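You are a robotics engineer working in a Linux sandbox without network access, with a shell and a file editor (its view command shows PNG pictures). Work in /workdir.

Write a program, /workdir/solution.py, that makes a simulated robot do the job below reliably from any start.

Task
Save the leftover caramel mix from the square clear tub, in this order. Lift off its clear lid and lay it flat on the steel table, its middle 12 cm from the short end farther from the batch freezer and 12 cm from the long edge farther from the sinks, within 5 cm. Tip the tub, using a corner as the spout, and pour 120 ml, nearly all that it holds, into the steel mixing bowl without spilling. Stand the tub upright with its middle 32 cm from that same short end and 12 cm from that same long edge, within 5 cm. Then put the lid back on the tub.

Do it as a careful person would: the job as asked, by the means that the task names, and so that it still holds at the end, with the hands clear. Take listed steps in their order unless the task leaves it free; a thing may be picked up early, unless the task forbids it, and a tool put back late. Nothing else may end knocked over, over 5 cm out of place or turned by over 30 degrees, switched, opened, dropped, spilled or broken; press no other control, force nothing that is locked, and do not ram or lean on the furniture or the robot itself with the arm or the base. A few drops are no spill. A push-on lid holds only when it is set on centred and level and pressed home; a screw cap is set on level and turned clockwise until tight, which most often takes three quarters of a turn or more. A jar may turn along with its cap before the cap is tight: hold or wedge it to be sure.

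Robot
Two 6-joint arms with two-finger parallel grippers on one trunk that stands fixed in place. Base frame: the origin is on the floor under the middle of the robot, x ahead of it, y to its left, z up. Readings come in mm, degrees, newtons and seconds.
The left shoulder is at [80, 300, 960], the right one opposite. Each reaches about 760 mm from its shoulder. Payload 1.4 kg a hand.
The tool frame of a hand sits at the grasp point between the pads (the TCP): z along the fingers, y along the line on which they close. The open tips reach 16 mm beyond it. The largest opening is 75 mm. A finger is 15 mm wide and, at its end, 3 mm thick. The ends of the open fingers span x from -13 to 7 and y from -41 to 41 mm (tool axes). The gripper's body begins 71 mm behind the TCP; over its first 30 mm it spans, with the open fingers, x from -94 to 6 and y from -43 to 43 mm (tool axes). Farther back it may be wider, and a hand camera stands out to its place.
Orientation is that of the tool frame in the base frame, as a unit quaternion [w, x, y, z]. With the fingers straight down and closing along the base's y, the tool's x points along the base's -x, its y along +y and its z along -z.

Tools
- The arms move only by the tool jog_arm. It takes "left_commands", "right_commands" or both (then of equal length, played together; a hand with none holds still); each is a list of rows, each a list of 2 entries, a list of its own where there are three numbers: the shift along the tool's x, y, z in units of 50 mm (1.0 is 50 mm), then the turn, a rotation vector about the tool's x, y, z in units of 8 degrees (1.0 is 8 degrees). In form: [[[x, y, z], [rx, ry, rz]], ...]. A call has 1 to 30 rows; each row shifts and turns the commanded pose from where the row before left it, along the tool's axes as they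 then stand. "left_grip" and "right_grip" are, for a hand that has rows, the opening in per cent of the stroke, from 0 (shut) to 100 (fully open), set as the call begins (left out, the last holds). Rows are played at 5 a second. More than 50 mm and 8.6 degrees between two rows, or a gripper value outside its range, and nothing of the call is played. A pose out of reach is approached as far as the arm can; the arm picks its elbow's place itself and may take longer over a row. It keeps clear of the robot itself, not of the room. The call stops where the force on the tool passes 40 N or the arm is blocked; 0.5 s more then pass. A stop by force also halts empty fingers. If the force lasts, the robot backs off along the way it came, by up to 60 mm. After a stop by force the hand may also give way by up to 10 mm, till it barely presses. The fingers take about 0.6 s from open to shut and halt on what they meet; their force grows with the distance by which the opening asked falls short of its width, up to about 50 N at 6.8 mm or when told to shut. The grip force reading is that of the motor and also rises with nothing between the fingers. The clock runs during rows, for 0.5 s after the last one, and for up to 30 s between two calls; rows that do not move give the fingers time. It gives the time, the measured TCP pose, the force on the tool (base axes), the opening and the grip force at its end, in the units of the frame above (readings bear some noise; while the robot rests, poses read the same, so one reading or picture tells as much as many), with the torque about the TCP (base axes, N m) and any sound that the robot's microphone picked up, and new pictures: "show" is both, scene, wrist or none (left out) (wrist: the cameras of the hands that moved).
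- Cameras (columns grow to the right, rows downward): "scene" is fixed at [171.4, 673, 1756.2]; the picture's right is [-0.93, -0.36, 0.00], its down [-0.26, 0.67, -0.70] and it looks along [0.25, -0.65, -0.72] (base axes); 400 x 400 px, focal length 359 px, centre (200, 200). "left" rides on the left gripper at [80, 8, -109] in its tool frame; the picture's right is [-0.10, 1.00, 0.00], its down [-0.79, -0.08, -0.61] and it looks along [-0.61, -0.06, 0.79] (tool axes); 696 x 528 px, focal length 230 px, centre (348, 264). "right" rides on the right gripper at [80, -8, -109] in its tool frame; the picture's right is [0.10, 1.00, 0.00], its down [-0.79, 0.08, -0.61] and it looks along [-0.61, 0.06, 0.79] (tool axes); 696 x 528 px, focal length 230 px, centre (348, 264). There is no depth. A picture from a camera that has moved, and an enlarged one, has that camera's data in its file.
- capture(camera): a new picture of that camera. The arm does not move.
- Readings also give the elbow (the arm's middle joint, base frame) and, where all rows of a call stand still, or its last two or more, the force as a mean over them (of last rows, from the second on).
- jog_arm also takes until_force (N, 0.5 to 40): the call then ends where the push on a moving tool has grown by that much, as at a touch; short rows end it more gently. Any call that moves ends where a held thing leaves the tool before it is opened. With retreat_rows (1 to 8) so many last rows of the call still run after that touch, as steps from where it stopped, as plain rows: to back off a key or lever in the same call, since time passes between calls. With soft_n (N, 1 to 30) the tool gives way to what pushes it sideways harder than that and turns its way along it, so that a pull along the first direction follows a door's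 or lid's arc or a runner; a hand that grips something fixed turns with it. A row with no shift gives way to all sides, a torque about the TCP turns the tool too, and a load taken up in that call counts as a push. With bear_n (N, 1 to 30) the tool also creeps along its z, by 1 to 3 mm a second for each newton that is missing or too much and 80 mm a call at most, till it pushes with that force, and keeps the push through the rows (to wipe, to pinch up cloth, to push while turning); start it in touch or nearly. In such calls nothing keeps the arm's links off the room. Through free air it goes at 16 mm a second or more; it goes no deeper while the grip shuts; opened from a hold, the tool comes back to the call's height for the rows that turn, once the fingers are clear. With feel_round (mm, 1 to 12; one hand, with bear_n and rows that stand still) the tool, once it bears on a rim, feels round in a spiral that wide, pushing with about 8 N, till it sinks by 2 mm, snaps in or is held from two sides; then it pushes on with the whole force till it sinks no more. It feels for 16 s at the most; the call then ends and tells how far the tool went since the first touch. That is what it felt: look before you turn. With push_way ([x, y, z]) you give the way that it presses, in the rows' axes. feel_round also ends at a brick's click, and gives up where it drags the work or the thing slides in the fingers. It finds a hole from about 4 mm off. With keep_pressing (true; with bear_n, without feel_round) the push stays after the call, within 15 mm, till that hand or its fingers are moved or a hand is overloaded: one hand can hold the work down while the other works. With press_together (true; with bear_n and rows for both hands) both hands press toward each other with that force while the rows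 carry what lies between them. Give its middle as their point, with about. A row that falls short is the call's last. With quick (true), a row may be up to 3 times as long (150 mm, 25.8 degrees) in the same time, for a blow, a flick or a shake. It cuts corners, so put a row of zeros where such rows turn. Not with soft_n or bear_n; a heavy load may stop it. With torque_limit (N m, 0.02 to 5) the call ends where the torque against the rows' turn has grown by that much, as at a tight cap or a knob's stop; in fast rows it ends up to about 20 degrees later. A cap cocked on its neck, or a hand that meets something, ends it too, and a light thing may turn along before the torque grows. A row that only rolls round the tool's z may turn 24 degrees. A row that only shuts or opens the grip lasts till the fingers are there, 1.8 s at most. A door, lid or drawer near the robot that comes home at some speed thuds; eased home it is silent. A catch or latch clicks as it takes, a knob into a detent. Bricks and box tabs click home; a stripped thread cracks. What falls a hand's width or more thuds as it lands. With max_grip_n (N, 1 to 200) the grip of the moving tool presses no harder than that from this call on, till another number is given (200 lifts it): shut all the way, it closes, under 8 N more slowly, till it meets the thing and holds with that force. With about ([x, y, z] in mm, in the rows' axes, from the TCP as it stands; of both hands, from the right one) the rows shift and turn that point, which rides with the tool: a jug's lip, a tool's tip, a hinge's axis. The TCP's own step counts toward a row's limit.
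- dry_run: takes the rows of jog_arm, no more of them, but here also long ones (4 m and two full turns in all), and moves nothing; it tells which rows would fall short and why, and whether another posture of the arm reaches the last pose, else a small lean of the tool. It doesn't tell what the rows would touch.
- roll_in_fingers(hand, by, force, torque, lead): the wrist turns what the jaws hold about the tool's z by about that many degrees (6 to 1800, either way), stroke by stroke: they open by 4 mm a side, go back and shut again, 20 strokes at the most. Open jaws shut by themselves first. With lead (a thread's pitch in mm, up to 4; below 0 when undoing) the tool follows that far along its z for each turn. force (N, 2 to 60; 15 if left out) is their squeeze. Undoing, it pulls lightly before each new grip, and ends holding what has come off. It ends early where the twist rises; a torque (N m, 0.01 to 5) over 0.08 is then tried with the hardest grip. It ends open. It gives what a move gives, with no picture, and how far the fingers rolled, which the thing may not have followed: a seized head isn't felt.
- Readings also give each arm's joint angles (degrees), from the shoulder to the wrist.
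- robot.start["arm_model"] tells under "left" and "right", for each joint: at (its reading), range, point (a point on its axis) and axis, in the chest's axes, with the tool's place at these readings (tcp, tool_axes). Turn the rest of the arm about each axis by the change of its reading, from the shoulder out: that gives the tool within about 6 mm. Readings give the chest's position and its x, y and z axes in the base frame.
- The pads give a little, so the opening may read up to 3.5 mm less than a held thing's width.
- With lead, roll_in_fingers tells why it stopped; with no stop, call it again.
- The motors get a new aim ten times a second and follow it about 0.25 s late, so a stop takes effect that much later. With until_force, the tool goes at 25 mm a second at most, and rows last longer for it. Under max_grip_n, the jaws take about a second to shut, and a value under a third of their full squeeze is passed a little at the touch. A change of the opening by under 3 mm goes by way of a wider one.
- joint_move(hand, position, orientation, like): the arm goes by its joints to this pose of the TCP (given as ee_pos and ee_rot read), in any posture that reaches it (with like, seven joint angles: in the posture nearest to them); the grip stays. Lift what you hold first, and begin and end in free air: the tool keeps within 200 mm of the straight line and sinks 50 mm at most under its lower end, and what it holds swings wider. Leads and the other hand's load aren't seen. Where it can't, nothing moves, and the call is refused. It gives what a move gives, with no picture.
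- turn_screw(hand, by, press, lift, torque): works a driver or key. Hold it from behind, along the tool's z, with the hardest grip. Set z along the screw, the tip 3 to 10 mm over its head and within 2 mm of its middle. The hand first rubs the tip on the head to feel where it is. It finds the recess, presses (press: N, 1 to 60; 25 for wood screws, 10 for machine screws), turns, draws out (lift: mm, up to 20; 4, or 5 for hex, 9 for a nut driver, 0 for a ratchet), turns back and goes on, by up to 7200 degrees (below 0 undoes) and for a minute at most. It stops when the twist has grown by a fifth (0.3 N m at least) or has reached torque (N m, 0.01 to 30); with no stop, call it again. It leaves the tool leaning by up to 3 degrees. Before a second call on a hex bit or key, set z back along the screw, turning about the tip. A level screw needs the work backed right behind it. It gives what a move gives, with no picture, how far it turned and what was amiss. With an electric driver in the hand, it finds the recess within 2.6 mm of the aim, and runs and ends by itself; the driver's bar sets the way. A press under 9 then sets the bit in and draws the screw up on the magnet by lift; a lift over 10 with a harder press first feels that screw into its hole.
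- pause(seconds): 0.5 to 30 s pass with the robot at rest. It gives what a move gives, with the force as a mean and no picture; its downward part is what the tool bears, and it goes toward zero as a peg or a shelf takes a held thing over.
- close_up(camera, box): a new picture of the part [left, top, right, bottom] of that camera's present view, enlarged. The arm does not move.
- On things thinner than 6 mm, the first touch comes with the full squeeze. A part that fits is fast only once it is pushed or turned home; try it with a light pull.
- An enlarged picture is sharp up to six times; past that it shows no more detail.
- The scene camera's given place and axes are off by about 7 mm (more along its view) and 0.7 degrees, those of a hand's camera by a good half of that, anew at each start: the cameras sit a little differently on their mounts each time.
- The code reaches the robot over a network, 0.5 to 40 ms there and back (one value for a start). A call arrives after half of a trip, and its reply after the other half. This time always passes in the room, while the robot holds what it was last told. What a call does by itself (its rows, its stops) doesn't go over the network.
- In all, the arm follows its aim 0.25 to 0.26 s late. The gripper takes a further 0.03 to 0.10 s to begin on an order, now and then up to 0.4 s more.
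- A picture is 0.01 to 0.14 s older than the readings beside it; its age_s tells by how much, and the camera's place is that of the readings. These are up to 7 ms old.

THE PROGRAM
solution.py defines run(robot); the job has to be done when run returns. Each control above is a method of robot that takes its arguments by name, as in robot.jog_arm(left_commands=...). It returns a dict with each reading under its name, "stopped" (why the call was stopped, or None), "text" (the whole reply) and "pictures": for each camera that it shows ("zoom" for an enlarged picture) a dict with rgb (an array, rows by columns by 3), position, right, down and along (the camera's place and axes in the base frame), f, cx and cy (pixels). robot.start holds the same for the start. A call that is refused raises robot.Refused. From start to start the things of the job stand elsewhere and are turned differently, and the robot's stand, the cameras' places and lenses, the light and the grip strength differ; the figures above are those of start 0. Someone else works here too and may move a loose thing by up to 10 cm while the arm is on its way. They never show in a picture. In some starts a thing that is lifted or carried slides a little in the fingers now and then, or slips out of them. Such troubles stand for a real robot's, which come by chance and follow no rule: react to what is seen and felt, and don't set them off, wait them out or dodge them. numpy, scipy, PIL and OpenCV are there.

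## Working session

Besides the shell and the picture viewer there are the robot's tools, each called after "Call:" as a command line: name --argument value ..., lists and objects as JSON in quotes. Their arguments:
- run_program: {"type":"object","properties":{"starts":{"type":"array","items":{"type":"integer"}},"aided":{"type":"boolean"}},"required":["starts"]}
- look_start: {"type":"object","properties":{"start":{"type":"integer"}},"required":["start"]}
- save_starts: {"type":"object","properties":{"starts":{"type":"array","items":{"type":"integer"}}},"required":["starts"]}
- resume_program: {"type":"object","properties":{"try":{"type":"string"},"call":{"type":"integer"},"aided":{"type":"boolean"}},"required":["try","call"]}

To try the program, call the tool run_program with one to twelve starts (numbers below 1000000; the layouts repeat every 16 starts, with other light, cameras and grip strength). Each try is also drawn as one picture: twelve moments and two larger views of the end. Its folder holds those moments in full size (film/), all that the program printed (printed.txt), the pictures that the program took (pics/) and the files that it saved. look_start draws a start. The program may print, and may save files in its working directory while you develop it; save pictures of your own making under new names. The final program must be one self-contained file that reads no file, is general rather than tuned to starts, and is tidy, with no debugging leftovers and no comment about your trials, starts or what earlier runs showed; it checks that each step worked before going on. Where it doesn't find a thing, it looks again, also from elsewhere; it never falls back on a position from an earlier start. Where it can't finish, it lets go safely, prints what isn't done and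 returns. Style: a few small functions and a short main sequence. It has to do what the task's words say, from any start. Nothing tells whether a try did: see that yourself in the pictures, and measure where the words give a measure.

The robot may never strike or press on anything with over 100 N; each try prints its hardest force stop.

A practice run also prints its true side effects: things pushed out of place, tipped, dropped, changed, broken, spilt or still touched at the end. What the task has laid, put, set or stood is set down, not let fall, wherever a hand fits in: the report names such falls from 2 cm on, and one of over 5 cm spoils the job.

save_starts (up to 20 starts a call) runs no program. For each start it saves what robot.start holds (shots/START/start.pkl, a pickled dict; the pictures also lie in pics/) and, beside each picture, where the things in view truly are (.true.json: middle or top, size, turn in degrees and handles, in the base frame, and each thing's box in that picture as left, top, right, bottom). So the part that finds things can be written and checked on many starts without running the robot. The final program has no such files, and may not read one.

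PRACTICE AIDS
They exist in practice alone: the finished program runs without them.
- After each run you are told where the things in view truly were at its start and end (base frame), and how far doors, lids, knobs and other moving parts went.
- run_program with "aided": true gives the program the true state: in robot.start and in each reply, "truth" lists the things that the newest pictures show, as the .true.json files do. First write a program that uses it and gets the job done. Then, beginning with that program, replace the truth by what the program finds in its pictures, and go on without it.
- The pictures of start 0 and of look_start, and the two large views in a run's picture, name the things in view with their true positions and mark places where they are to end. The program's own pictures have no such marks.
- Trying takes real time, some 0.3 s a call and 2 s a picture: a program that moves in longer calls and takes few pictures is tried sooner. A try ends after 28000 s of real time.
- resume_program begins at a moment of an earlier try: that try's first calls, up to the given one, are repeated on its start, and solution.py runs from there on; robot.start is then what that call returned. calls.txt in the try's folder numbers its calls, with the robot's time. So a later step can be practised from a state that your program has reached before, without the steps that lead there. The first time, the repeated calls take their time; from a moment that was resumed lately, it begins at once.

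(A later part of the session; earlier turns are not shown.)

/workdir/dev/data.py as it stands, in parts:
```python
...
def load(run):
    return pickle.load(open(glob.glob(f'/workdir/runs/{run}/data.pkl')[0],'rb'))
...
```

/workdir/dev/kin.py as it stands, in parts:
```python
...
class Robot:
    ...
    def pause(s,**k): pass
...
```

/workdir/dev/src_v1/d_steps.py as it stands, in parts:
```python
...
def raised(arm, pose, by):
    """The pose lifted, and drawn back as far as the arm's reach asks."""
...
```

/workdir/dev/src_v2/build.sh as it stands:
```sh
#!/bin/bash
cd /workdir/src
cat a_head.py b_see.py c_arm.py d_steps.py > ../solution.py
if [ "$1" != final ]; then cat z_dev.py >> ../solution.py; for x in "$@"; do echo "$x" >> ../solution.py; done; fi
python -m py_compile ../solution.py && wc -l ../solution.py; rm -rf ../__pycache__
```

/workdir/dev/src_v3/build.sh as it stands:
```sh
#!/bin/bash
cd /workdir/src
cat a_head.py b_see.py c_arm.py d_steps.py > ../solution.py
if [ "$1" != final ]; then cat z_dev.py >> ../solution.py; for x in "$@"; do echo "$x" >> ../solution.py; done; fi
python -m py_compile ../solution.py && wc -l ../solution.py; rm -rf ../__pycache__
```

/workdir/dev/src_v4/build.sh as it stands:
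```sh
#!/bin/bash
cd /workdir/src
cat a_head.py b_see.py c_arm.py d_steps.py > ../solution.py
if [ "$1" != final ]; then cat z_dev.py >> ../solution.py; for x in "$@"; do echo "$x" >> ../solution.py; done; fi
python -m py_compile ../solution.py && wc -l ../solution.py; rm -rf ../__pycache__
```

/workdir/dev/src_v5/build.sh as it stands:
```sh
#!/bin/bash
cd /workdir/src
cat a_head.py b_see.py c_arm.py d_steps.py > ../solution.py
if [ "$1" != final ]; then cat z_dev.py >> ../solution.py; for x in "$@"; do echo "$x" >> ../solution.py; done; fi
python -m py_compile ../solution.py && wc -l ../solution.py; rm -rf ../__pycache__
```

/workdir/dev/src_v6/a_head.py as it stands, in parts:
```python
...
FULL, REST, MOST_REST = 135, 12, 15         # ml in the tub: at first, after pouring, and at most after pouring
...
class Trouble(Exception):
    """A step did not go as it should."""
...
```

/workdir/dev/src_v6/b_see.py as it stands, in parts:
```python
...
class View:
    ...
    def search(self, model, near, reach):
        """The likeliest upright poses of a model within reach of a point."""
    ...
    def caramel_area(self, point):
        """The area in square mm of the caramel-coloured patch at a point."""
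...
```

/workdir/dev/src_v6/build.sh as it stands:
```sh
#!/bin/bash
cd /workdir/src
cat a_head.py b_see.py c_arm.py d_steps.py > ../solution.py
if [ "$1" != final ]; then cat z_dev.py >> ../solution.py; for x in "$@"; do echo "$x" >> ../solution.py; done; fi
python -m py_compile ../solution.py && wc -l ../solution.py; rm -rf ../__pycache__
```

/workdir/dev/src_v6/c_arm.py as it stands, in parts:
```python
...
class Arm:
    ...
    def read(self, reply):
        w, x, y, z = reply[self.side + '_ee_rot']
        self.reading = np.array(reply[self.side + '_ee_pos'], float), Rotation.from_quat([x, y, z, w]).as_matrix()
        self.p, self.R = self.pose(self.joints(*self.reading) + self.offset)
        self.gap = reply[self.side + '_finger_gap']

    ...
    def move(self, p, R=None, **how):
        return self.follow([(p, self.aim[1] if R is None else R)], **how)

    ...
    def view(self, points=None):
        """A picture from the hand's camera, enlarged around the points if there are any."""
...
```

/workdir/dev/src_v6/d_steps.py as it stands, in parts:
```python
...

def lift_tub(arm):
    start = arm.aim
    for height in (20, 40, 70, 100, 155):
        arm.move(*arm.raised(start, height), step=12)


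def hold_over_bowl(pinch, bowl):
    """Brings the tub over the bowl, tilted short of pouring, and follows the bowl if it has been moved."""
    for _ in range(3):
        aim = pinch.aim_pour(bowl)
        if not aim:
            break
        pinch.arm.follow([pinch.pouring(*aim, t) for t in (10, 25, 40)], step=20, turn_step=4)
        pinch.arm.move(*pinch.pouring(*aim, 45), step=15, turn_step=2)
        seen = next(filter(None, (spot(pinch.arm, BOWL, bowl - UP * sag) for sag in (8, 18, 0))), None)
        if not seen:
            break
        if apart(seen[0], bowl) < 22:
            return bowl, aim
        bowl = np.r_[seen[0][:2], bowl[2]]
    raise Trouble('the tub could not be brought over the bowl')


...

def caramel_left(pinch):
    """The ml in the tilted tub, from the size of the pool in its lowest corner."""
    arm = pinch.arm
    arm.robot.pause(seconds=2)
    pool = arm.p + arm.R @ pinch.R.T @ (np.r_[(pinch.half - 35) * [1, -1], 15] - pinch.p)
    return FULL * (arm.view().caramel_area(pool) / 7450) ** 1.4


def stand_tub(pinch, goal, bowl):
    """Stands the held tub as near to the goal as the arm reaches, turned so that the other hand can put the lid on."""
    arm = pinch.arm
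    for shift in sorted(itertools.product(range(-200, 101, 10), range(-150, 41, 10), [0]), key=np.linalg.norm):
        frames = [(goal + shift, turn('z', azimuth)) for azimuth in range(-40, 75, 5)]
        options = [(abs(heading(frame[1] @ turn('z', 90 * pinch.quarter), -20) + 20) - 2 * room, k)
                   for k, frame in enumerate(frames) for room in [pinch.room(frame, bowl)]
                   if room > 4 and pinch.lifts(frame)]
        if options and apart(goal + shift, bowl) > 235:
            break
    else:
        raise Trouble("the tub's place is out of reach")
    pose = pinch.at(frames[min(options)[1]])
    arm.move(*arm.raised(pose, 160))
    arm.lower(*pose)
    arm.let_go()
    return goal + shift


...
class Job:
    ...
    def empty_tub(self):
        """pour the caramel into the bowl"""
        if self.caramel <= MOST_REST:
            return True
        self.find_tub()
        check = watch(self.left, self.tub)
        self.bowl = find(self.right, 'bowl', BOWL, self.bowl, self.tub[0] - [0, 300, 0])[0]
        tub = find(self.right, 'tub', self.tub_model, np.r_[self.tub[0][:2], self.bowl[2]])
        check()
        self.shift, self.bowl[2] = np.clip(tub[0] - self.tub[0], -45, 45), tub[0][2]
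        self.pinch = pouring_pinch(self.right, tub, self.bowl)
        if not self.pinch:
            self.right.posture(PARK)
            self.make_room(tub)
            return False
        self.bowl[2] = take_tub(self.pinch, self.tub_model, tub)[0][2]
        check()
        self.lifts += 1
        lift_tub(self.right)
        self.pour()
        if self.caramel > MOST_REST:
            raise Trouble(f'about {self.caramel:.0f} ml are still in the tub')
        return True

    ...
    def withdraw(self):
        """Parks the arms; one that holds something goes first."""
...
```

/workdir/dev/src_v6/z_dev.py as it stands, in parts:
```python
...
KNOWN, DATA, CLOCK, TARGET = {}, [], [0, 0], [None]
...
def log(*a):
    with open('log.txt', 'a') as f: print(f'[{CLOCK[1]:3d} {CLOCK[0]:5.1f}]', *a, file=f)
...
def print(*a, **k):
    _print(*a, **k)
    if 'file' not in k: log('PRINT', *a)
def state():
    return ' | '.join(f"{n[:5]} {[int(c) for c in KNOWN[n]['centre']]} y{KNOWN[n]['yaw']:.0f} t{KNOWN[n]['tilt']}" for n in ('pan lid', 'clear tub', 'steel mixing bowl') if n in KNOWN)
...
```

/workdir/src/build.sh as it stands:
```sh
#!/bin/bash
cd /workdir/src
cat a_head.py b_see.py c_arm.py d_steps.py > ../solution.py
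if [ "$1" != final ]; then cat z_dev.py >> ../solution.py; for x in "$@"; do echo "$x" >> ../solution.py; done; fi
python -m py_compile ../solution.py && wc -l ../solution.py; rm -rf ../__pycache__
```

```bash
cd /workdir && src/build.sh final; for d in runs/058_*; do echo $d $(grep -E '^\[.*\]    r .*(lift_tub|hold_over_bowl|tip|pour|stand_tub|grasp)' $d/log.txt | sed -E 's/.*gap ([0-9.]+).*/\1/' | tr '\n' ' '); done
```

```text
944 ../solution.py
runs/058_start800 14.9 14.9 14.8 14.8 14.8 14.8 14.8 14.8 14.8 14.8 14.8 14.8 14.8 14.8 14.8 14.8 14.8 14.8 14.8 14.8 14.8 14.8 15.0 15.1 15.1 15.1 15.0 15.0 15.0 15.0 15.1 66.6 66.6 66.6
runs/058_start801 15.3 15.3 15.3 6.9 3.5
runs/058_start803 15.3 15.3 15.3 15.2 15.2 15.2 15.2 15.2 15.2 15.2 15.2 15.2 15.2 15.2 15.2 15.2 15.2 15.2 15.2 15.2 15.2 15.2 15.2 15.2 15.2 66.1 66.1 66.1
runs/058_start804 15.4 15.4 15.4 15.4 15.4 15.4 15.4 15.4 15.4 15.4 15.3 15.3 15.3 15.3 15.3 15.4 15.3 15.3 15.3 15.3 15.3 15.3 15.3 15.3 65.6 65.6 65.6
runs/058_start805 15.3 15.3 15.3 15.3 0.0 15.4 15.3 15.3 15.3 15.3 15.3 15.3 15.3 15.3 15.3 15.3 15.2 15.2 15.2 15.2 15.3 15.3 15.3 15.3 15.3 15.3 15.3 15.3 66.3 66.3 66.3
runs/058_start807 15.4 15.4 15.4 15.4 15.4 15.4 15.4 15.4 15.4 15.4 15.4 15.4 15.4 15.4 15.4 15.4 15.4 15.4 15.4 15.4 15.4 15.4 15.4 15.4 66.2 66.2 66.2
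runs/058_start808 15.2 15.2 15.2 15.2 15.2 15.2 15.2 15.2 15.2 15.2 15.3 15.3 15.3 15.3 15.3 15.3 15.3 15.3 15.3 15.3 15.3 15.3 15.3 15.3 65.9 65.9 65.9
runs/058_start809 15.3 15.3 15.3 15.3 15.3 15.3 15.3 15.3 15.3 15.3 15.2 15.2 15.2 15.2 15.2 15.2 15.2 15.2 15.2 15.2 15.2 15.2 15.2 65.6 65.6 65.6
runs/058_start810 15.3 15.3 15.3 15.3 15.3 15.3 15.3 15.3 15.3 15.3 15.2 15.2 15.2 15.2 15.2 15.2 15.2 15.2 15.2 15.2 15.2 15.2 15.2 66.1 66.1 66.1
runs/058_start812 15.5 15.5 15.5 15.5 15.5 15.5 15.5 15.5 15.5 15.5 15.5 15.5 15.5 15.5 15.5 15.4 15.4 15.5 15.5 15.5 15.5 15.5 15.5 15.5 65.6 65.6 65.6
runs/058_start813 15.3 15.3 15.3 15.3 15.3 15.3 15.3 15.3 15.3 15.3 15.2 15.2 15.2 15.2 15.2 15.2 15.2 15.2 15.2 15.2 15.2 15.2 15.2 15.2 15.2 65.7 65.7 65.7
runs/058_start815 15.1 15.1 15.1 15.1 15.1 15.1 15.1 15.1 15.1 15.1 15.1 15.1 15.1 15.1 15.1 15.1 15.1 15.1 15.1 15.1 15.1 15.1 15.1 15.1 15.1 15.1 66.0 66.0 66.0
```

```bash
cd /workdir && cmp solution.py dev/final_g.py && echo same; ls runs | tail -4; ls runs/081_start920/pics runs/082_start920/pics | tail -30
```

```text
same
080_start922
080_start923
081_start920
082_start920
runs/081_start920/pics:
152_scene.json
152_scene.png
153_right.json
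153_right.png
154_left.json
154_left.png

runs/082_start920/pics:
192_scene.json
192_scene.png
193_right.json
193_right.png
194_left.json
194_left.png
```

```bash
cd /workdir && cat > solution.py <<'E'
def run(robot):
    print('gap', robot.start.get('right_finger_gap'), robot.start.get('right_ee_pos'), robot.start.get('right_ee_rot'), robot.start.get('right_grasp_force'))
    for cam in ('scene', 'right'):
        r = robot.capture(camera=cam)
        for t in r.get('truth') or []:
            if t['name'] in ('clear tub', 'steel mixing bowl') and cam == 'scene': print(cam, {k: v for k, v in t.items() if k != 'box'})
E
```

```text
(no output)
```

Call:
resume_program --try "080_start920" --call 159 --aided true

```text
start 920: the program ran to its end; ended at 234 s after 2 calls; force stops 0; side effects: gastro tub is still touched; gastro tub doesn't lie flat; picture: runs/083_start920/film.png
truly, at the start (base frame, mm): pan lid middle [614.0, 4.0, 996.0], turned 91.0 degrees; prep table front edge top [604.0, -135.0, 890.0], turned -90.0 degrees; clear tub middle [614.0, 4.0, 940.0], turned 91.0 degrees; steel mixing bowl middle [595.0, -320.0, 952.0], turned -87.0 degrees; ice cream scoop middle [775.0, 260.0, 903.0], turned -86.0 degrees
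truly, at the end (base frame, mm): pan lid middle [587.0, 291.0, 899.0], turned -180.0 degrees; prep table front edge top [604.0, -135.0, 890.0], turned -90.0 degrees; clear tub middle [507.0, 86.0, 1046.0], turned 162.0 degrees; steel mixing bowl middle [595.0, -321.0, 952.0], turned -87.0 degrees; ice cream scoop middle [775.0, 260.0, 903.0], turned -86.0 degrees
gap 13.4 [510.4, 40.3, 1129.9] [0.473, 0.252, 0.834, 0.132] 39.7
scene {'name': 'clear tub', 'centre': [507.0, 86.0, 1047.0], 'size': [176.0, 162.0, 100.0], 'yaw': 162.0, 'tilt': 27, 'foot_top_z': [965.0, 1129.0]}
scene {'name': 'steel mixing bowl', 'centre': [595.0, -321.0, 952.0], 'size': [260.0, 256.0, 125.0], 'yaw': -87.0, 'tilt': 0, 'foot_top_z': [890.0, 1015.0]}
```

Call:
resume_program --try "080_start920" --call 120 --aided true

```text
start 920: the program ran to its end; ended at 156 s after 2 calls; force stops 0; side effects: gastro tub is still touched; picture: runs/084_start920/film.png
truly, at the start (base frame, mm): pan lid middle [614.0, 4.0, 996.0], turned 91.0 degrees; prep table front edge top [604.0, -135.0, 890.0], turned -90.0 degrees; clear tub middle [614.0, 4.0, 940.0], turned 91.0 degrees; steel mixing bowl middle [595.0, -320.0, 952.0], turned -87.0 degrees; ice cream scoop middle [775.0, 260.0, 903.0], turned -86.0 degrees
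truly, at the end (base frame, mm): pan lid middle [587.0, 291.0, 899.0], turned -180.0 degrees; prep table front edge top [604.0, -135.0, 890.0], turned -90.0 degrees; clear tub middle [656.0, -25.0, 941.0], turned 145.0 degrees; steel mixing bowl middle [595.0, -320.0, 952.0], turned -87.0 degrees; whisk middle [900.0, -80.0, 917.0], turned -87.0 degrees; ice cream scoop middle [775.0, 260.0, 903.0], turned -86.0 degrees; funnel middle [900.0, 180.0, 952.0], turned -90.0 degrees; sieve middle [835.0, -440.0, 936.0], turned 90.0 degrees; kitchen scale tare button middle [1024.0, 125.0, 909.0], slid to -0.0 (shut 0.0, open 2.0)
truly, parts that move: kitchen scale tare button slides from 0 (shut) to 2 (open) mm: -0 at the start, -0 to -0 on the way, -0 at the end
gap 15.2 [634.1, -84.5, 969.3] [0.493, 0.364, 0.789, 0.056] 40.1
scene {'name': 'clear tub', 'centre': [656.0, -25.0, 941.0], 'size': [176.0, 162.0, 100.0], 'yaw': 145.0, 'tilt': 1, 'foot_top_z': [889.0, 992.0]}
scene {'name': 'steel mixing bowl', 'centre': [595.0, -320.0, 952.0], 'size': [260.0, 256.0, 125.0], 'yaw': -87.0, 'tilt': 0, 'foot_top_z': [890.0, 1015.0]}
```

```bash
cd /workdir && src/build.sh final; python3 - <<'E'
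from PIL import Image, ImageDraw
import glob
fs=[sorted(glob.glob(f'/workdir/runs/{r}_*/pics/*_right.png'))[-1] for r in ('084','081','082','083')]
S=Image.new('RGB',(2*696,2*528))
for i,f in enumerate(fs):
    im=Image.open(f).convert('RGB'); ImageDraw.Draw(im).text((4,4),f[14:],fill=(255,255,0)); S.paste(im,(i%2*696,i//2*528))
S.save('/workdir/pics/c920.png')
E
```

```text
944 ../solution.py
```

View /workdir/pics/c920.png

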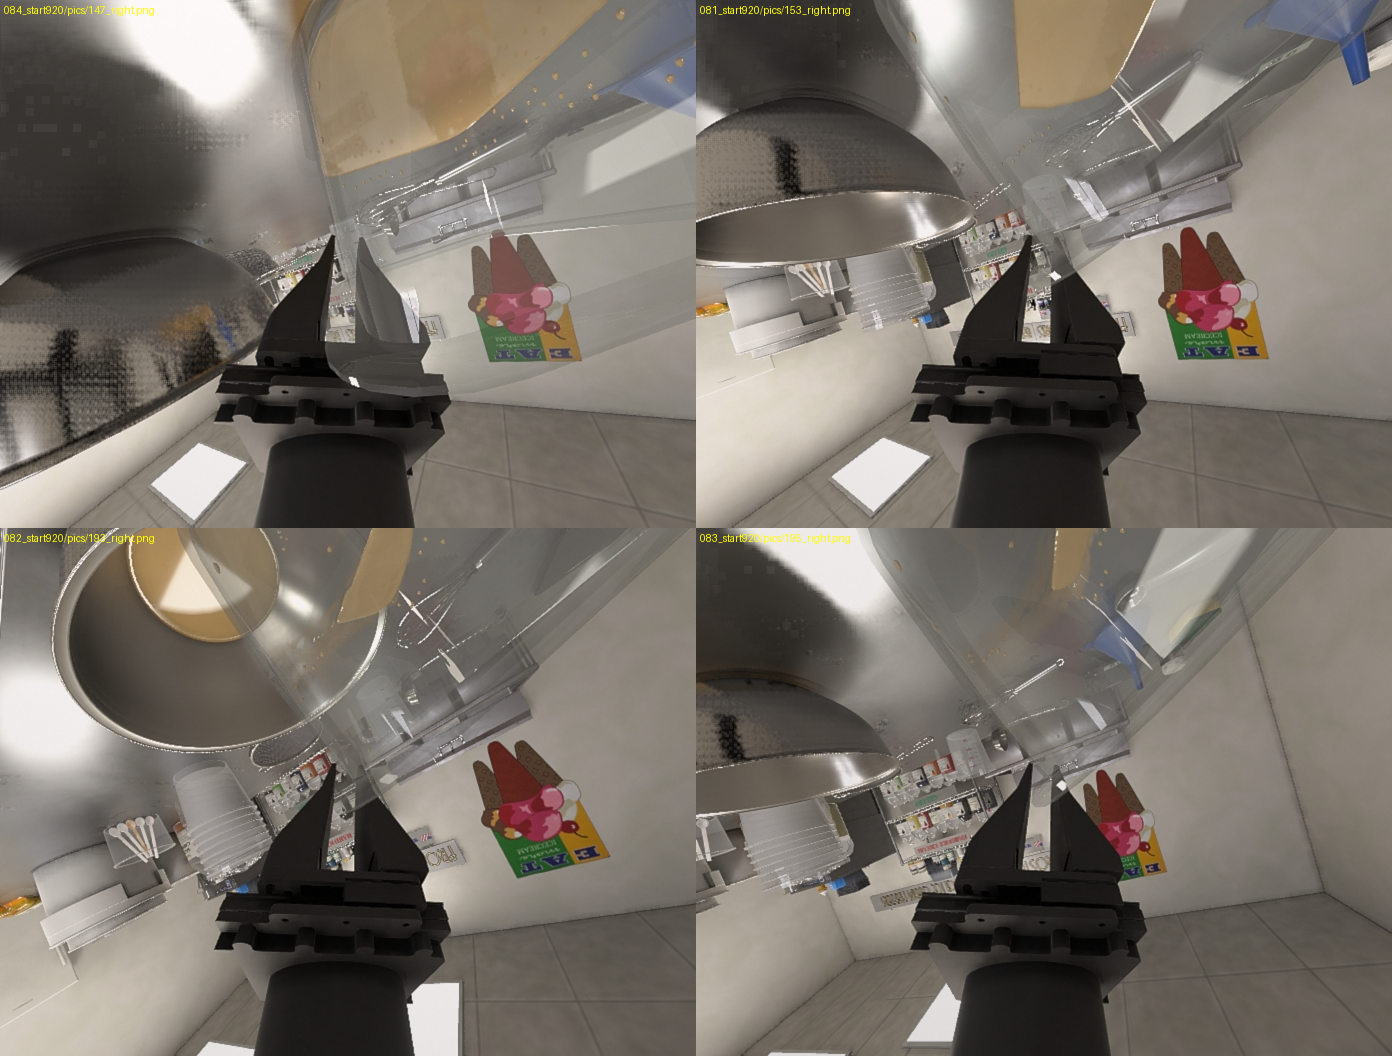

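```bash
cd /workdir && cat > solution.py <<'E'
def run(robot):
    print('gap', robot.start.get('right_finger_gap'), robot.start.get('right_ee_pos'), robot.start.get('right_ee_rot'), robot.start.get('right_joint angles'), robot.start.get('right_elbow'), robot.start.get('text', '')[-300:])
    for cam in ('scene', 'right'):
        r = robot.capture(camera=cam)
        for t in r.get('truth') or []:
            if t['name'] in ('clear tub', 'steel mixing bowl') and cam == 'scene': print(cam, {k: v for k, v in t.items() if k != 'box'})
E
```

```text
(no output)
```

Call:
resume_program --try "080_start920" --call 165 --aided true

```text
start 920: the program ran to its end; ended at 243 s after 2 calls; force stops 0; side effects: none; picture: runs/085_start920/film.png
truly, at the start (base frame, mm): pan lid middle [614.0, 4.0, 996.0], turned 91.0 degrees; prep table front edge top [604.0, -135.0, 890.0], turned -90.0 degrees; clear tub middle [614.0, 4.0, 940.0], turned 91.0 degrees; steel mixing bowl middle [595.0, -320.0, 952.0], turned -87.0 degrees; ice cream scoop middle [775.0, 260.0, 903.0], turned -86.0 degrees
truly, at the end (base frame, mm): pan lid middle [587.0, 291.0, 899.0], turned -180.0 degrees; prep table front edge top [604.0, -135.0, 890.0], turned -90.0 degrees; clear tub middle [596.0, 88.0, 940.0], turned 162.0 degrees; steel mixing bowl middle [595.0, -321.0, 952.0], turned -87.0 degrees; ice cream scoop middle [775.0, 260.0, 903.0], turned -86.0 degrees; whisk middle [900.0, -80.0, 917.0], turned -87.0 degrees; funnel middle [900.0, 180.0, 952.0], turned -90.0 degrees
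gap 65.5 [591.5, 20.4, 1080.2] [0.495, 0.269, 0.813, 0.147] [36.8, 42.5, 0.0, 43.6, 38.0, 123.4, 55.2] [217.2, -180.3, 1155.1] inger_gap: 65.5
right_grasp_force: 0.1
right_joint angles: [36.8, 42.5, 0.0, 43.6, 38.0, 123.4, 55.2]
right_elbow: [217.2, -180.3, 1155.1]
right joints allow a turn about the tool's z of: [60.0, -30.0]
chest position: [0.1, -0.0, 960.1]
chest axes: [[1.0, 0.0, 0.0], [0.0, 1.0, 0.0], [0.0, 0.0, 1.0]]
scene {'name': 'clear tub', 'centre': [596.0, 88.0, 940.0], 'size': [176.0, 162.0, 100.0], 'yaw': 162.0, 'tilt': 0, 'foot_top_z': [890.0, 990.0]}
scene {'name': 'steel mixing bowl', 'centre': [595.0, -321.0, 952.0], 'size': [260.0, 256.0, 125.0], 'yaw': -87.0, 'tilt': 0, 'foot_top_z': [890.0, 1015.0]}
```

Call:
resume_program --try "080_start920" --call 166 --aided true

```text
start 920: the program ran to its end; ended at 247 s after 2 calls; force stops 0; side effects: none; picture: runs/086_start920/film.png
truly, at the start (base frame, mm): pan lid middle [614.0, 4.0, 996.0], turned 91.0 degrees; prep table front edge top [604.0, -135.0, 890.0], turned -90.0 degrees; clear tub middle [614.0, 4.0, 940.0], turned 91.0 degrees; steel mixing bowl middle [595.0, -320.0, 952.0], turned -87.0 degrees; ice cream scoop middle [775.0, 260.0, 903.0], turned -86.0 degrees
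truly, at the end (base frame, mm): pan lid middle [587.0, 291.0, 899.0], turned -180.0 degrees; prep table front edge top [604.0, -135.0, 890.0], turned -90.0 degrees; clear tub middle [596.0, 88.0, 940.0], turned 162.0 degrees; steel mixing bowl middle [595.0, -321.0, 952.0], turned -87.0 degrees
gap 65.5 [261.2, -264.6, 1188.6] [0.383, -0.08, 0.92, 0.035] [9.8, -26.5, 0.0, 80.4, 80.9, 89.7, -0.1] [-38.8, -316.3, 1196.1] nger_gap: 65.5
right_grasp_force: 0.1
right_joint angles: [9.8, -26.5, 0.0, 80.4, 80.9, 89.7, -0.1]
right_elbow: [-38.8, -316.3, 1196.1]
right joints allow a turn about the tool's z of: [130.0, -130.0]
chest position: [0.1, -0.0, 960.1]
chest axes: [[1.0, 0.0, 0.0], [0.0, 1.0, 0.0], [0.0, 0.0, 1.0]]
scene {'name': 'clear tub', 'centre': [596.0, 88.0, 940.0], 'size': [176.0, 162.0, 100.0], 'yaw': 162.0, 'tilt': 0, 'foot_top_z': [890.0, 990.0]}
scene {'name': 'steel mixing bowl', 'centre': [595.0, -321.0, 952.0], 'size': [260.0, 256.0, 125.0], 'yaw': -87.0, 'tilt': 0, 'foot_top_z': [890.0, 1015.0]}
```

```bash
cd /workdir && src/build.sh final
```

```text
944 ../solution.py
```

```bash
cd /workdir && cat > solution.py <<'E'
def run(robot):
    print([robot.start.get(s + k) for s in ('left', 'right') for k in ('_ee_pos', '_elbow')])
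    r = robot.capture(camera='scene')
    for t in r.get('truth') or []:
        if t['name'] in ('steel mixing bowl',): print({k: v for k, v in t.items() if k != 'box'})
E
python3 - <<'E'
from PIL import Image, ImageDraw
import glob, json
d='/workdir/runs/080_start920/'
fs=[d+'pics/'+x+'.png' for x in '200_zoom 202_zoom 204_zoom 207_zoom 209_zoom 233_zoom'.split()]
S=Image.new('RGB',(3*520,2*395))
for i,f in enumerate(fs):
    print(f[-12:], json.load(open(f[:-3]+'json'))['position'])
    im=Image.open(f).convert('RGB').resize((520,395)); ImageDraw.Draw(im).text((4,4),f[14:],fill=(255,255,0)); S.paste(im,(i%3*520,i//3*395))
S.save('/workdir/pics/b920.png')
E
```

```text
200_zoom.png [336.4, 197.9, 1168.4]
202_zoom.png [372.3, 291.3, 1162.1]
204_zoom.png [345.6, 188.4, 1159.8]
207_zoom.png [128.6, -296.4, 1207.8]
209_zoom.png [387.5, 295.3, 1014.3]
233_zoom.png [128.5, -296.7, 1208.7]
```

Call:
resume_program --try "080_start920" --call 174 --aided true

```text
start 920: the program ran to its end; ended at 256 s after 1 calls; force stops 0; side effects: none; picture: runs/087_start920/film.png
truly, at the start (base frame, mm): pan lid middle [614.0, 4.0, 996.0], turned 91.0 degrees; prep table front edge top [604.0, -135.0, 890.0], turned -90.0 degrees; clear tub middle [614.0, 4.0, 940.0], turned 91.0 degrees; steel mixing bowl middle [595.0, -320.0, 952.0], turned -87.0 degrees; ice cream scoop middle [775.0, 260.0, 903.0], turned -86.0 degrees
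truly, at the end (base frame, mm): pan lid middle [587.0, 291.0, 899.0], turned -180.0 degrees; prep table front edge top [604.0, -135.0, 890.0], turned -90.0 degrees; clear tub middle [596.0, 88.0, 940.0], turned 162.0 degrees; steel mixing bowl middle [595.0, -321.0, 952.0], turned -87.0 degrees; ice cream scoop middle [775.0, 260.0, 903.0], turned -86.0 degrees
[[465.1, 131.1, 1131.3], [144.3, 262.6, 1212.7], [257.7, -265.0, 1183.3], [-34.1, -316.5, 1196.8]]
{'name': 'steel mixing bowl', 'centre': [595.0, -321.0, 952.0], 'size': [260.0, 256.0, 125.0], 'yaw': -87.0, 'tilt': 0, 'foot_top_z': [890.0, 1015.0]}
```

```bash
cd /workdir && cp solution.py dev/probe_bowl.py && src/build.sh final
```

```text
944 ../solution.py
```

View /workdir/pics/b920.png

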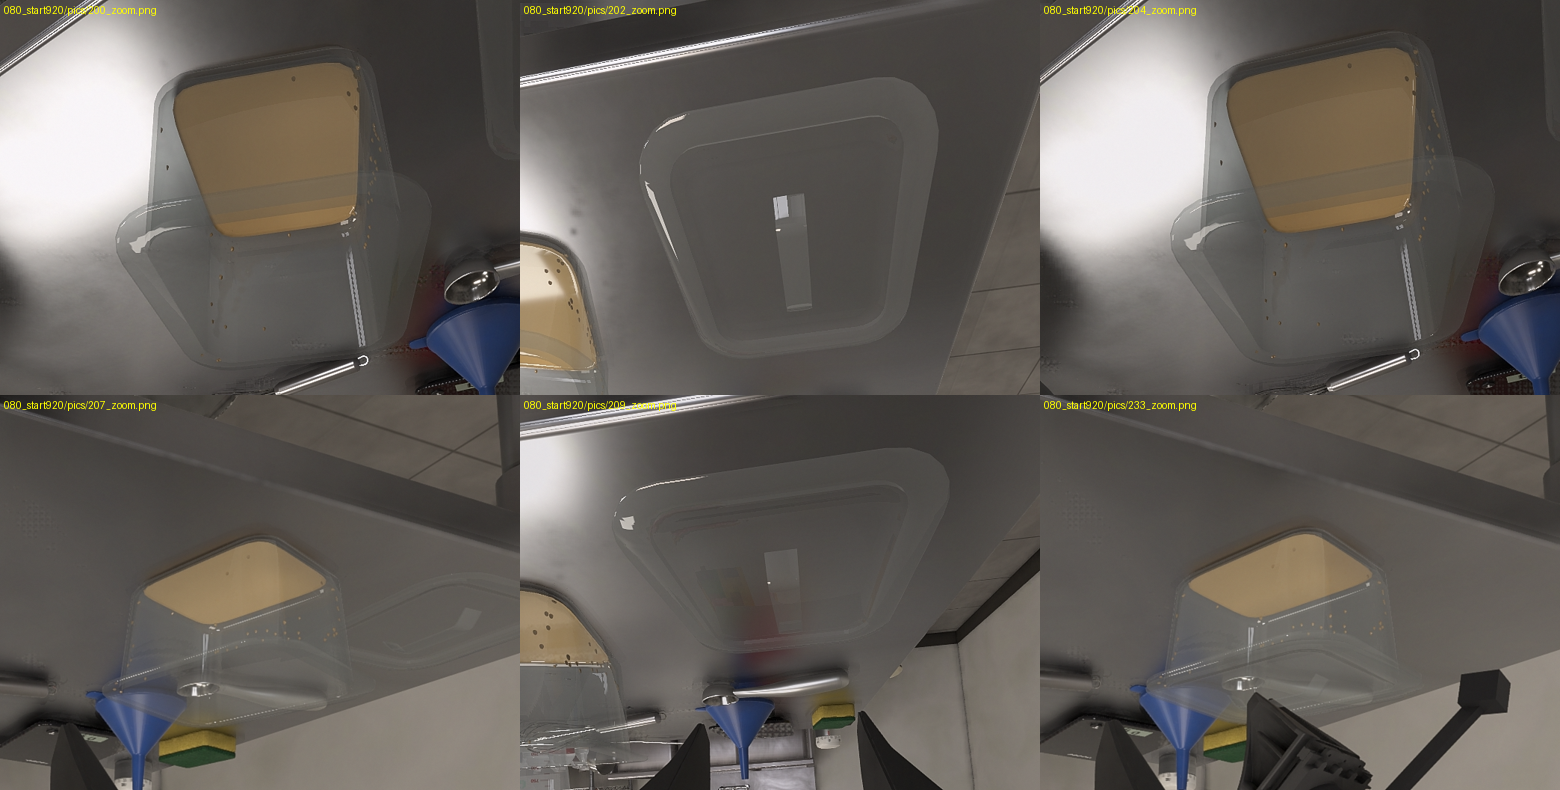

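```bash
cd /workdir && cp dev/probe_bowl.py solution.py
```

```text
(no output)
```

Call:
resume_program --try "080_start920" --call 188 --aided true

```text
start 920: the program ran to its end; ended at 271 s after 1 calls; force stops 0; side effects: gastro tub lid is still touched; picture: runs/088_start920/film.png
truly, at the start (base frame, mm): pan lid middle [614.0, 4.0, 996.0], turned 91.0 degrees; prep table front edge top [604.0, -135.0, 890.0], turned -90.0 degrees; clear tub middle [614.0, 4.0, 940.0], turned 91.0 degrees; steel mixing bowl middle [595.0, -320.0, 952.0], turned -87.0 degrees; ice cream scoop middle [775.0, 260.0, 903.0], turned -86.0 degrees
truly, at the end (base frame, mm): pan lid middle [573.0, 295.0, 912.0], turned -179.0 degrees; prep table front edge top [604.0, -135.0, 890.0], turned -90.0 degrees; clear tub middle [596.0, 88.0, 940.0], turned 162.0 degrees; steel mixing bowl middle [595.0, -321.0, 952.0], turned -87.0 degrees; ice cream scoop middle [775.0, 260.0, 903.0], turned -86.0 degrees; funnel middle [900.0, 180.0, 952.0], turned -90.0 degrees; sponge middle [1000.0, 350.0, 906.0]
[[580.8, 296.3, 917.0], [212.6, 297.2, 1189.3], [257.8, -264.9, 1183.9], [-35.8, -315.3, 1197.1]]
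{'name': 'steel mixing bowl', 'centre': [595.0, -321.0, 952.0], 'size': [260.0, 256.0, 125.0], 'yaw': -87.0, 'tilt': 0, 'foot_top_z': [890.0, 1015.0]}
```

```bash
cd /workdir && src/build.sh final; ls runs/087_start920 runs/088_start920; cd dev; python3 - <<'E'
from PIL import Image, ImageDraw
import glob, json
d='/workdir/runs/080_start913/'
fs=sorted(glob.glob(d+'pics/*_zoom.png'))
print([f[-12:-9] for f in fs])
E
grep -n close_up ../runs/080_start913/calls.txt | awk '{print $1,$2}' | tr '\n' ';'
```

```text
944 ../solution.py
runs/087_start920:
calls.txt
film
film.png
pics
printed.txt
solution.py

runs/088_start920:
calls.txt
film
film.png
pics
printed.txt
solution.py
['023', '026', '028', '058', '061', '063', '066', '068', '069', '072', '079', '089', '121', '123', '126', '128', '130', '158', '166', '167', '168', '171', '172', '173', '175', '176', '177', '179', '180', '181', '184', '185', '187', '189', '222', '224', '226', '228', '255', '263', '264', '266', '268', '296', '298', '300', '302', '315', '317', '320', '346', '354', '355', '356', '358', '359', '360', '362', '363', '364', '366', '367', '368', '370', '371', '372', '375', '376', '377', '379', '380', '381', '383', '384', '386', '388', '420', '422', '424', '426', '452', '459', '460', '462', '465', '497', '499', '501', '503', '516', '518', '520', '546', '553', '554']
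19:19 25.4;21:21 27.5;23:23 29.8;48:48 59.3;50:50 61.9;52:52 65.5;54:54 68.7;56:56 72.0;57:57 72.7;59:59 75.1;65:65 82.5;73:73 94.4;99:99 140.2;101:101 142.9;103:103 145.7;105:105 147.5;107:107 150.3;132:132 176.1;139:139 189.6;140:140 190.2;141:141 191.4;143:143 194.1;144:144 194.8;145:145 196.1;147:147 198.2;148:148 198.9;149:149 200.3;151:151 203.0;152:152 203.6;153:153 205.0;155:155 206.9;156:156 207.6;158:158 209.7;160:160 211.6;190:190 243.3;192:192 246.1;194:194 247.8;196:196 250.8;221:221 276.6;228:228 290.0;229:229 290.6;231:231 292.6;233:233 294.4;259:259 322.9;261:261 325.5;263:263 327.3;265:265 329.5;277:277 346.0;279:279 347.8;281:281 350.5;306:306 376.5;313:313 390.6;314:314 391.1;315:315 392.3;317:317 395.0;318:318 395.6;319:319 396.9;321:321 398.9;322:322 399.5;323:323 400.8;325:325 403.7;326:326 404.3;327:327 405.6;329:329 407.5;330:330 408.2;331:331 409.5;333:333 412.2;334:334 412.9;335:335 414.2;337:337 416.1;338:338 416.7;339:339 418.0;341:341 420.7;342:342 421.3;344:344 423.4;346:346 425.6;376:376 457.6;378:378 460.3;380:380 462.1;382:382 464.9;407:407 491.3;414:414 505.9;415:415 506.4;417:417 508.4;419:419 510.3;450:450 542.9;452:452 545.6;454:454 547.3;456:456 549.5;468:468 566.2;470:470 568.0;472:472 570.8;497:497 596.9;504:504 610.6;505:505 611.1;
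```

```bash
cd /workdir/dev; python3 - <<'E'
from PIL import Image, ImageDraw
import glob, json
d='/workdir/runs/080_start913/'
fs=[d+'pics/'+x+'_zoom.png' for x in '166 184 185 187 263 264 354 358 379 383 384 386 459 460 553 554'.split()]
S=Image.new('RGB',(4*400,4*303))
for i,f in enumerate(fs):
    im=Image.open(f).convert('RGB').resize((400,303)); ImageDraw.Draw(im).text((4,4),f[-12:],fill=(255,255,0)); S.paste(im,(i%4*400,i//4*303))
S.save('/workdir/pics/a913.png')
E
```

```text
(no output)
```

View /workdir/pics/a913.png

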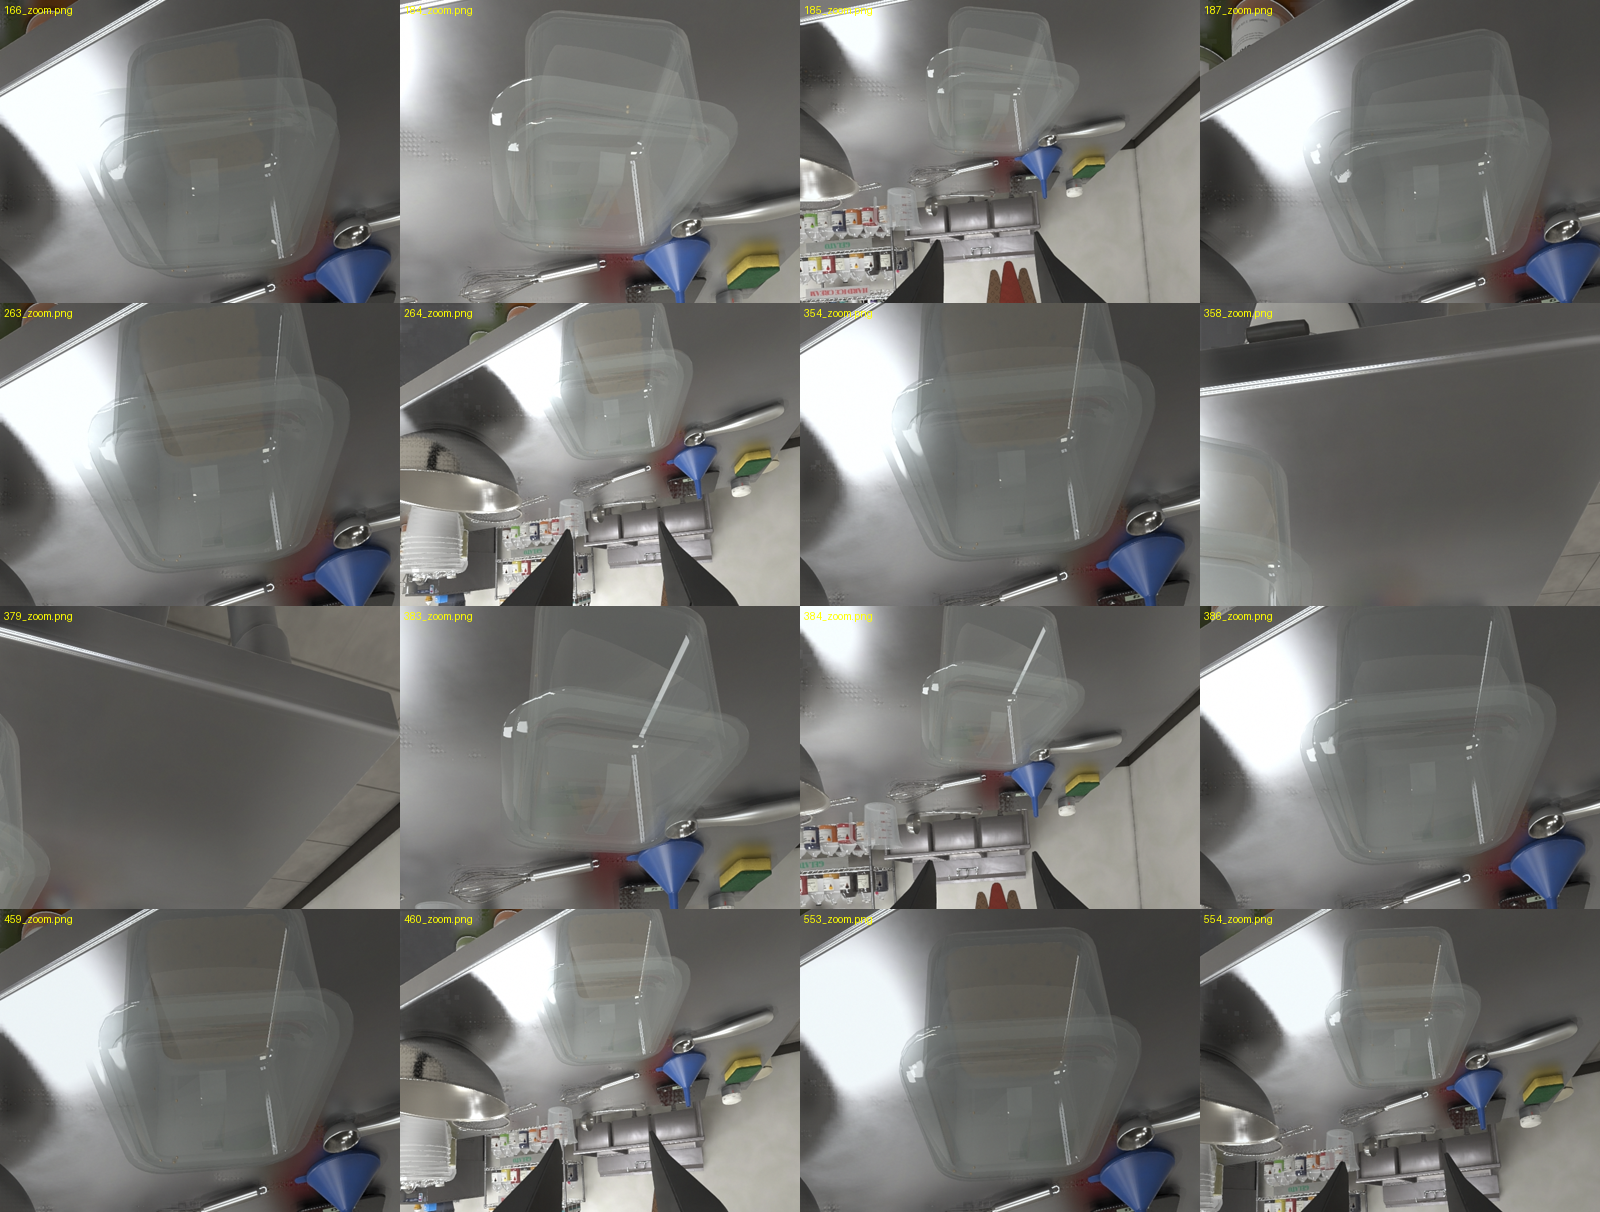

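```bash
cd /workdir && python3 - <<'E'
p='src/d_steps.py'; s=open(p).read()
old=s[s.index("def lift_tub(arm):"):s.index("def hold_over_bowl")]
new='''def pool_area(pinch):
    """The size of the caramel's pool as the holding hand sees it, through the tub's spout corner."""
    arm = pinch.arm
    return arm.view().caramel_area(arm.p + arm.R @ pinch.R.T @ (np.r_[(pinch.half - 35) * [1, -1], 15] - pinch.p))


def lift_tub(pinch):
    """Raises the tub above the bowl. If it turns in the fingers, their gap changes and the pool runs out of view."""
    arm, start, before = pinch.arm, pinch.arm.aim, pool_area(pinch)
    for height in (20, 40, 70, 100, 155):
        arm.move(*arm.raised(start, height), step=12)
    if abs(arm.gap - arm.width) > 0.3 and pool_area(pinch) < 0.8 * before:
        raise Trouble('the tub has slid in the fingers')


'''
s=s.replace(old,new)
old=s[s.index("def caramel_left(pinch):"):s.index("def stand_tub")]
new='''def caramel_left(pinch):
    """The ml in the tilted tub, once the pool has settled in its lowest corner."""
    pinch.arm.robot.pause(seconds=2)
    return FULL * (pool_area(pinch) / 7450) ** 1.4


'''
s=s.replace(old,new).replace("lift_tub(self.right)","lift_tub(self.pinch)")
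open(p,'w').write(s)
p='src/z_dev.py'; s=open(p).read()
s+='''
LIFTS = 0
_lift = lift_tub
class Again(Trouble): pass
def lift_tub(pinch):
    global LIFTS
    arm = pinch.arm; start, before, w = arm.aim, pool_area(pinch), arm.width
    if not LIFTS:
        _lift(pinch); a = pool_area(pinch); log(f'LIFT ok dgap {arm.gap - w:.1f} area {before:.0f} ratio {a / max(before, 1):.2f}', state()); return
    LIFTS -= 1
    log('LIFT from', state(), 'pinch', pinch.p, 'gap', w)
    try:
        for height in (20, 40, 70, 100, 155):
            arm.move(*arm.raised(start, height), step=12)
    except Trouble as t:
        arm.view(); log('LIFT lost at', height, t, state()); raise
    a = pool_area(pinch)
    log(f'LIFT dgap {arm.gap - w:.1f} area {before:.0f} ratio {a / max(before, 1):.2f}', state(), KNOWN.get('clear tub', {}).get('foot_top_z'))
    if not LIFTS:
        arm.withdraw(); raise SystemExit
    raise Again('again')
'''
open(p,'w').write(s)
E
src/build.sh "PEEK = False" "LIFTS = 6"; python3 - <<'E'
import glob,re
for f in sorted(glob.glob('/workdir/runs/*/log.txt')):
    g=[(float(re.search(r'gap ([0-9.]+)',l)[1])) for l in open(f) if re.search(r'\]    r .*(lift_tub|hold_over_bowl|tip|pour )',l) and 'gap' in l]
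    g=[x for x in g if 9<x<25]
    if g and max(g)-min(g)>0.25: print(f[14:26],min(g),max(g),g[:7])
E
```

```text
1124 ../solution.py
017_start2/l 14.9 15.4 [15.4, 15.4, 15.4, 15.4, 15.4, 15.0, 15.0]
018_start0/l 15.3 15.6 [15.6, 15.6, 15.6, 15.6, 15.6, 15.6, 15.6]
019_start4/l 14.9 15.4 [15.2, 15.2, 15.2, 15.2, 15.2, 15.2, 15.2]
022_start1/l 15.3 15.7 [15.3, 15.3, 15.3, 15.3, 15.6, 15.7, 15.7]
023_start11/ 14.9 15.5 [15.5, 15.5, 15.5, 15.5, 15.5, 15.5, 15.5]
023_start13/ 15.0 15.3 [15.2, 15.2, 15.2, 15.2, 15.2, 15.0, 15.3]
024_start102 14.9 15.3 [15.3, 15.3, 15.3, 15.3, 15.3, 15.3, 15.3]
024_start103 15.1 22.4 [15.2, 15.1, 22.4, 15.3, 15.3, 15.3, 15.3]
024_start107 15.1 15.4 [15.4, 15.4, 15.4, 15.4, 15.4, 15.4, 15.4]
025_start5/l 15.1 15.4 [15.1, 15.4, 15.4, 15.4, 15.4, 15.4, 15.4]
027_start213 15.2 16.1 [15.2, 16.1, 15.5, 15.5, 15.5, 15.5, 15.5]
031_start305 14.8 15.2 [15.2, 15.2, 15.2, 15.2, 15.2, 15.2, 15.2]
061_start801 15.6 22.2 [15.6, 15.6, 15.6, 15.6, 22.2]
062_start805 15.1 23.7 [15.1, 15.1, 15.1, 15.1, 15.1, 23.7]
066_start103 13.7 15.6 [15.3, 15.6, 13.7]
070_start805 15.1 16.1 [15.1, 16.1, 15.3]
071_start801 15.5 16.1 [15.6, 15.5, 15.6, 15.6, 16.1]
075_start805 12.0 15.3 [15.3, 15.3, 12.1, 12.0, 12.0]
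```

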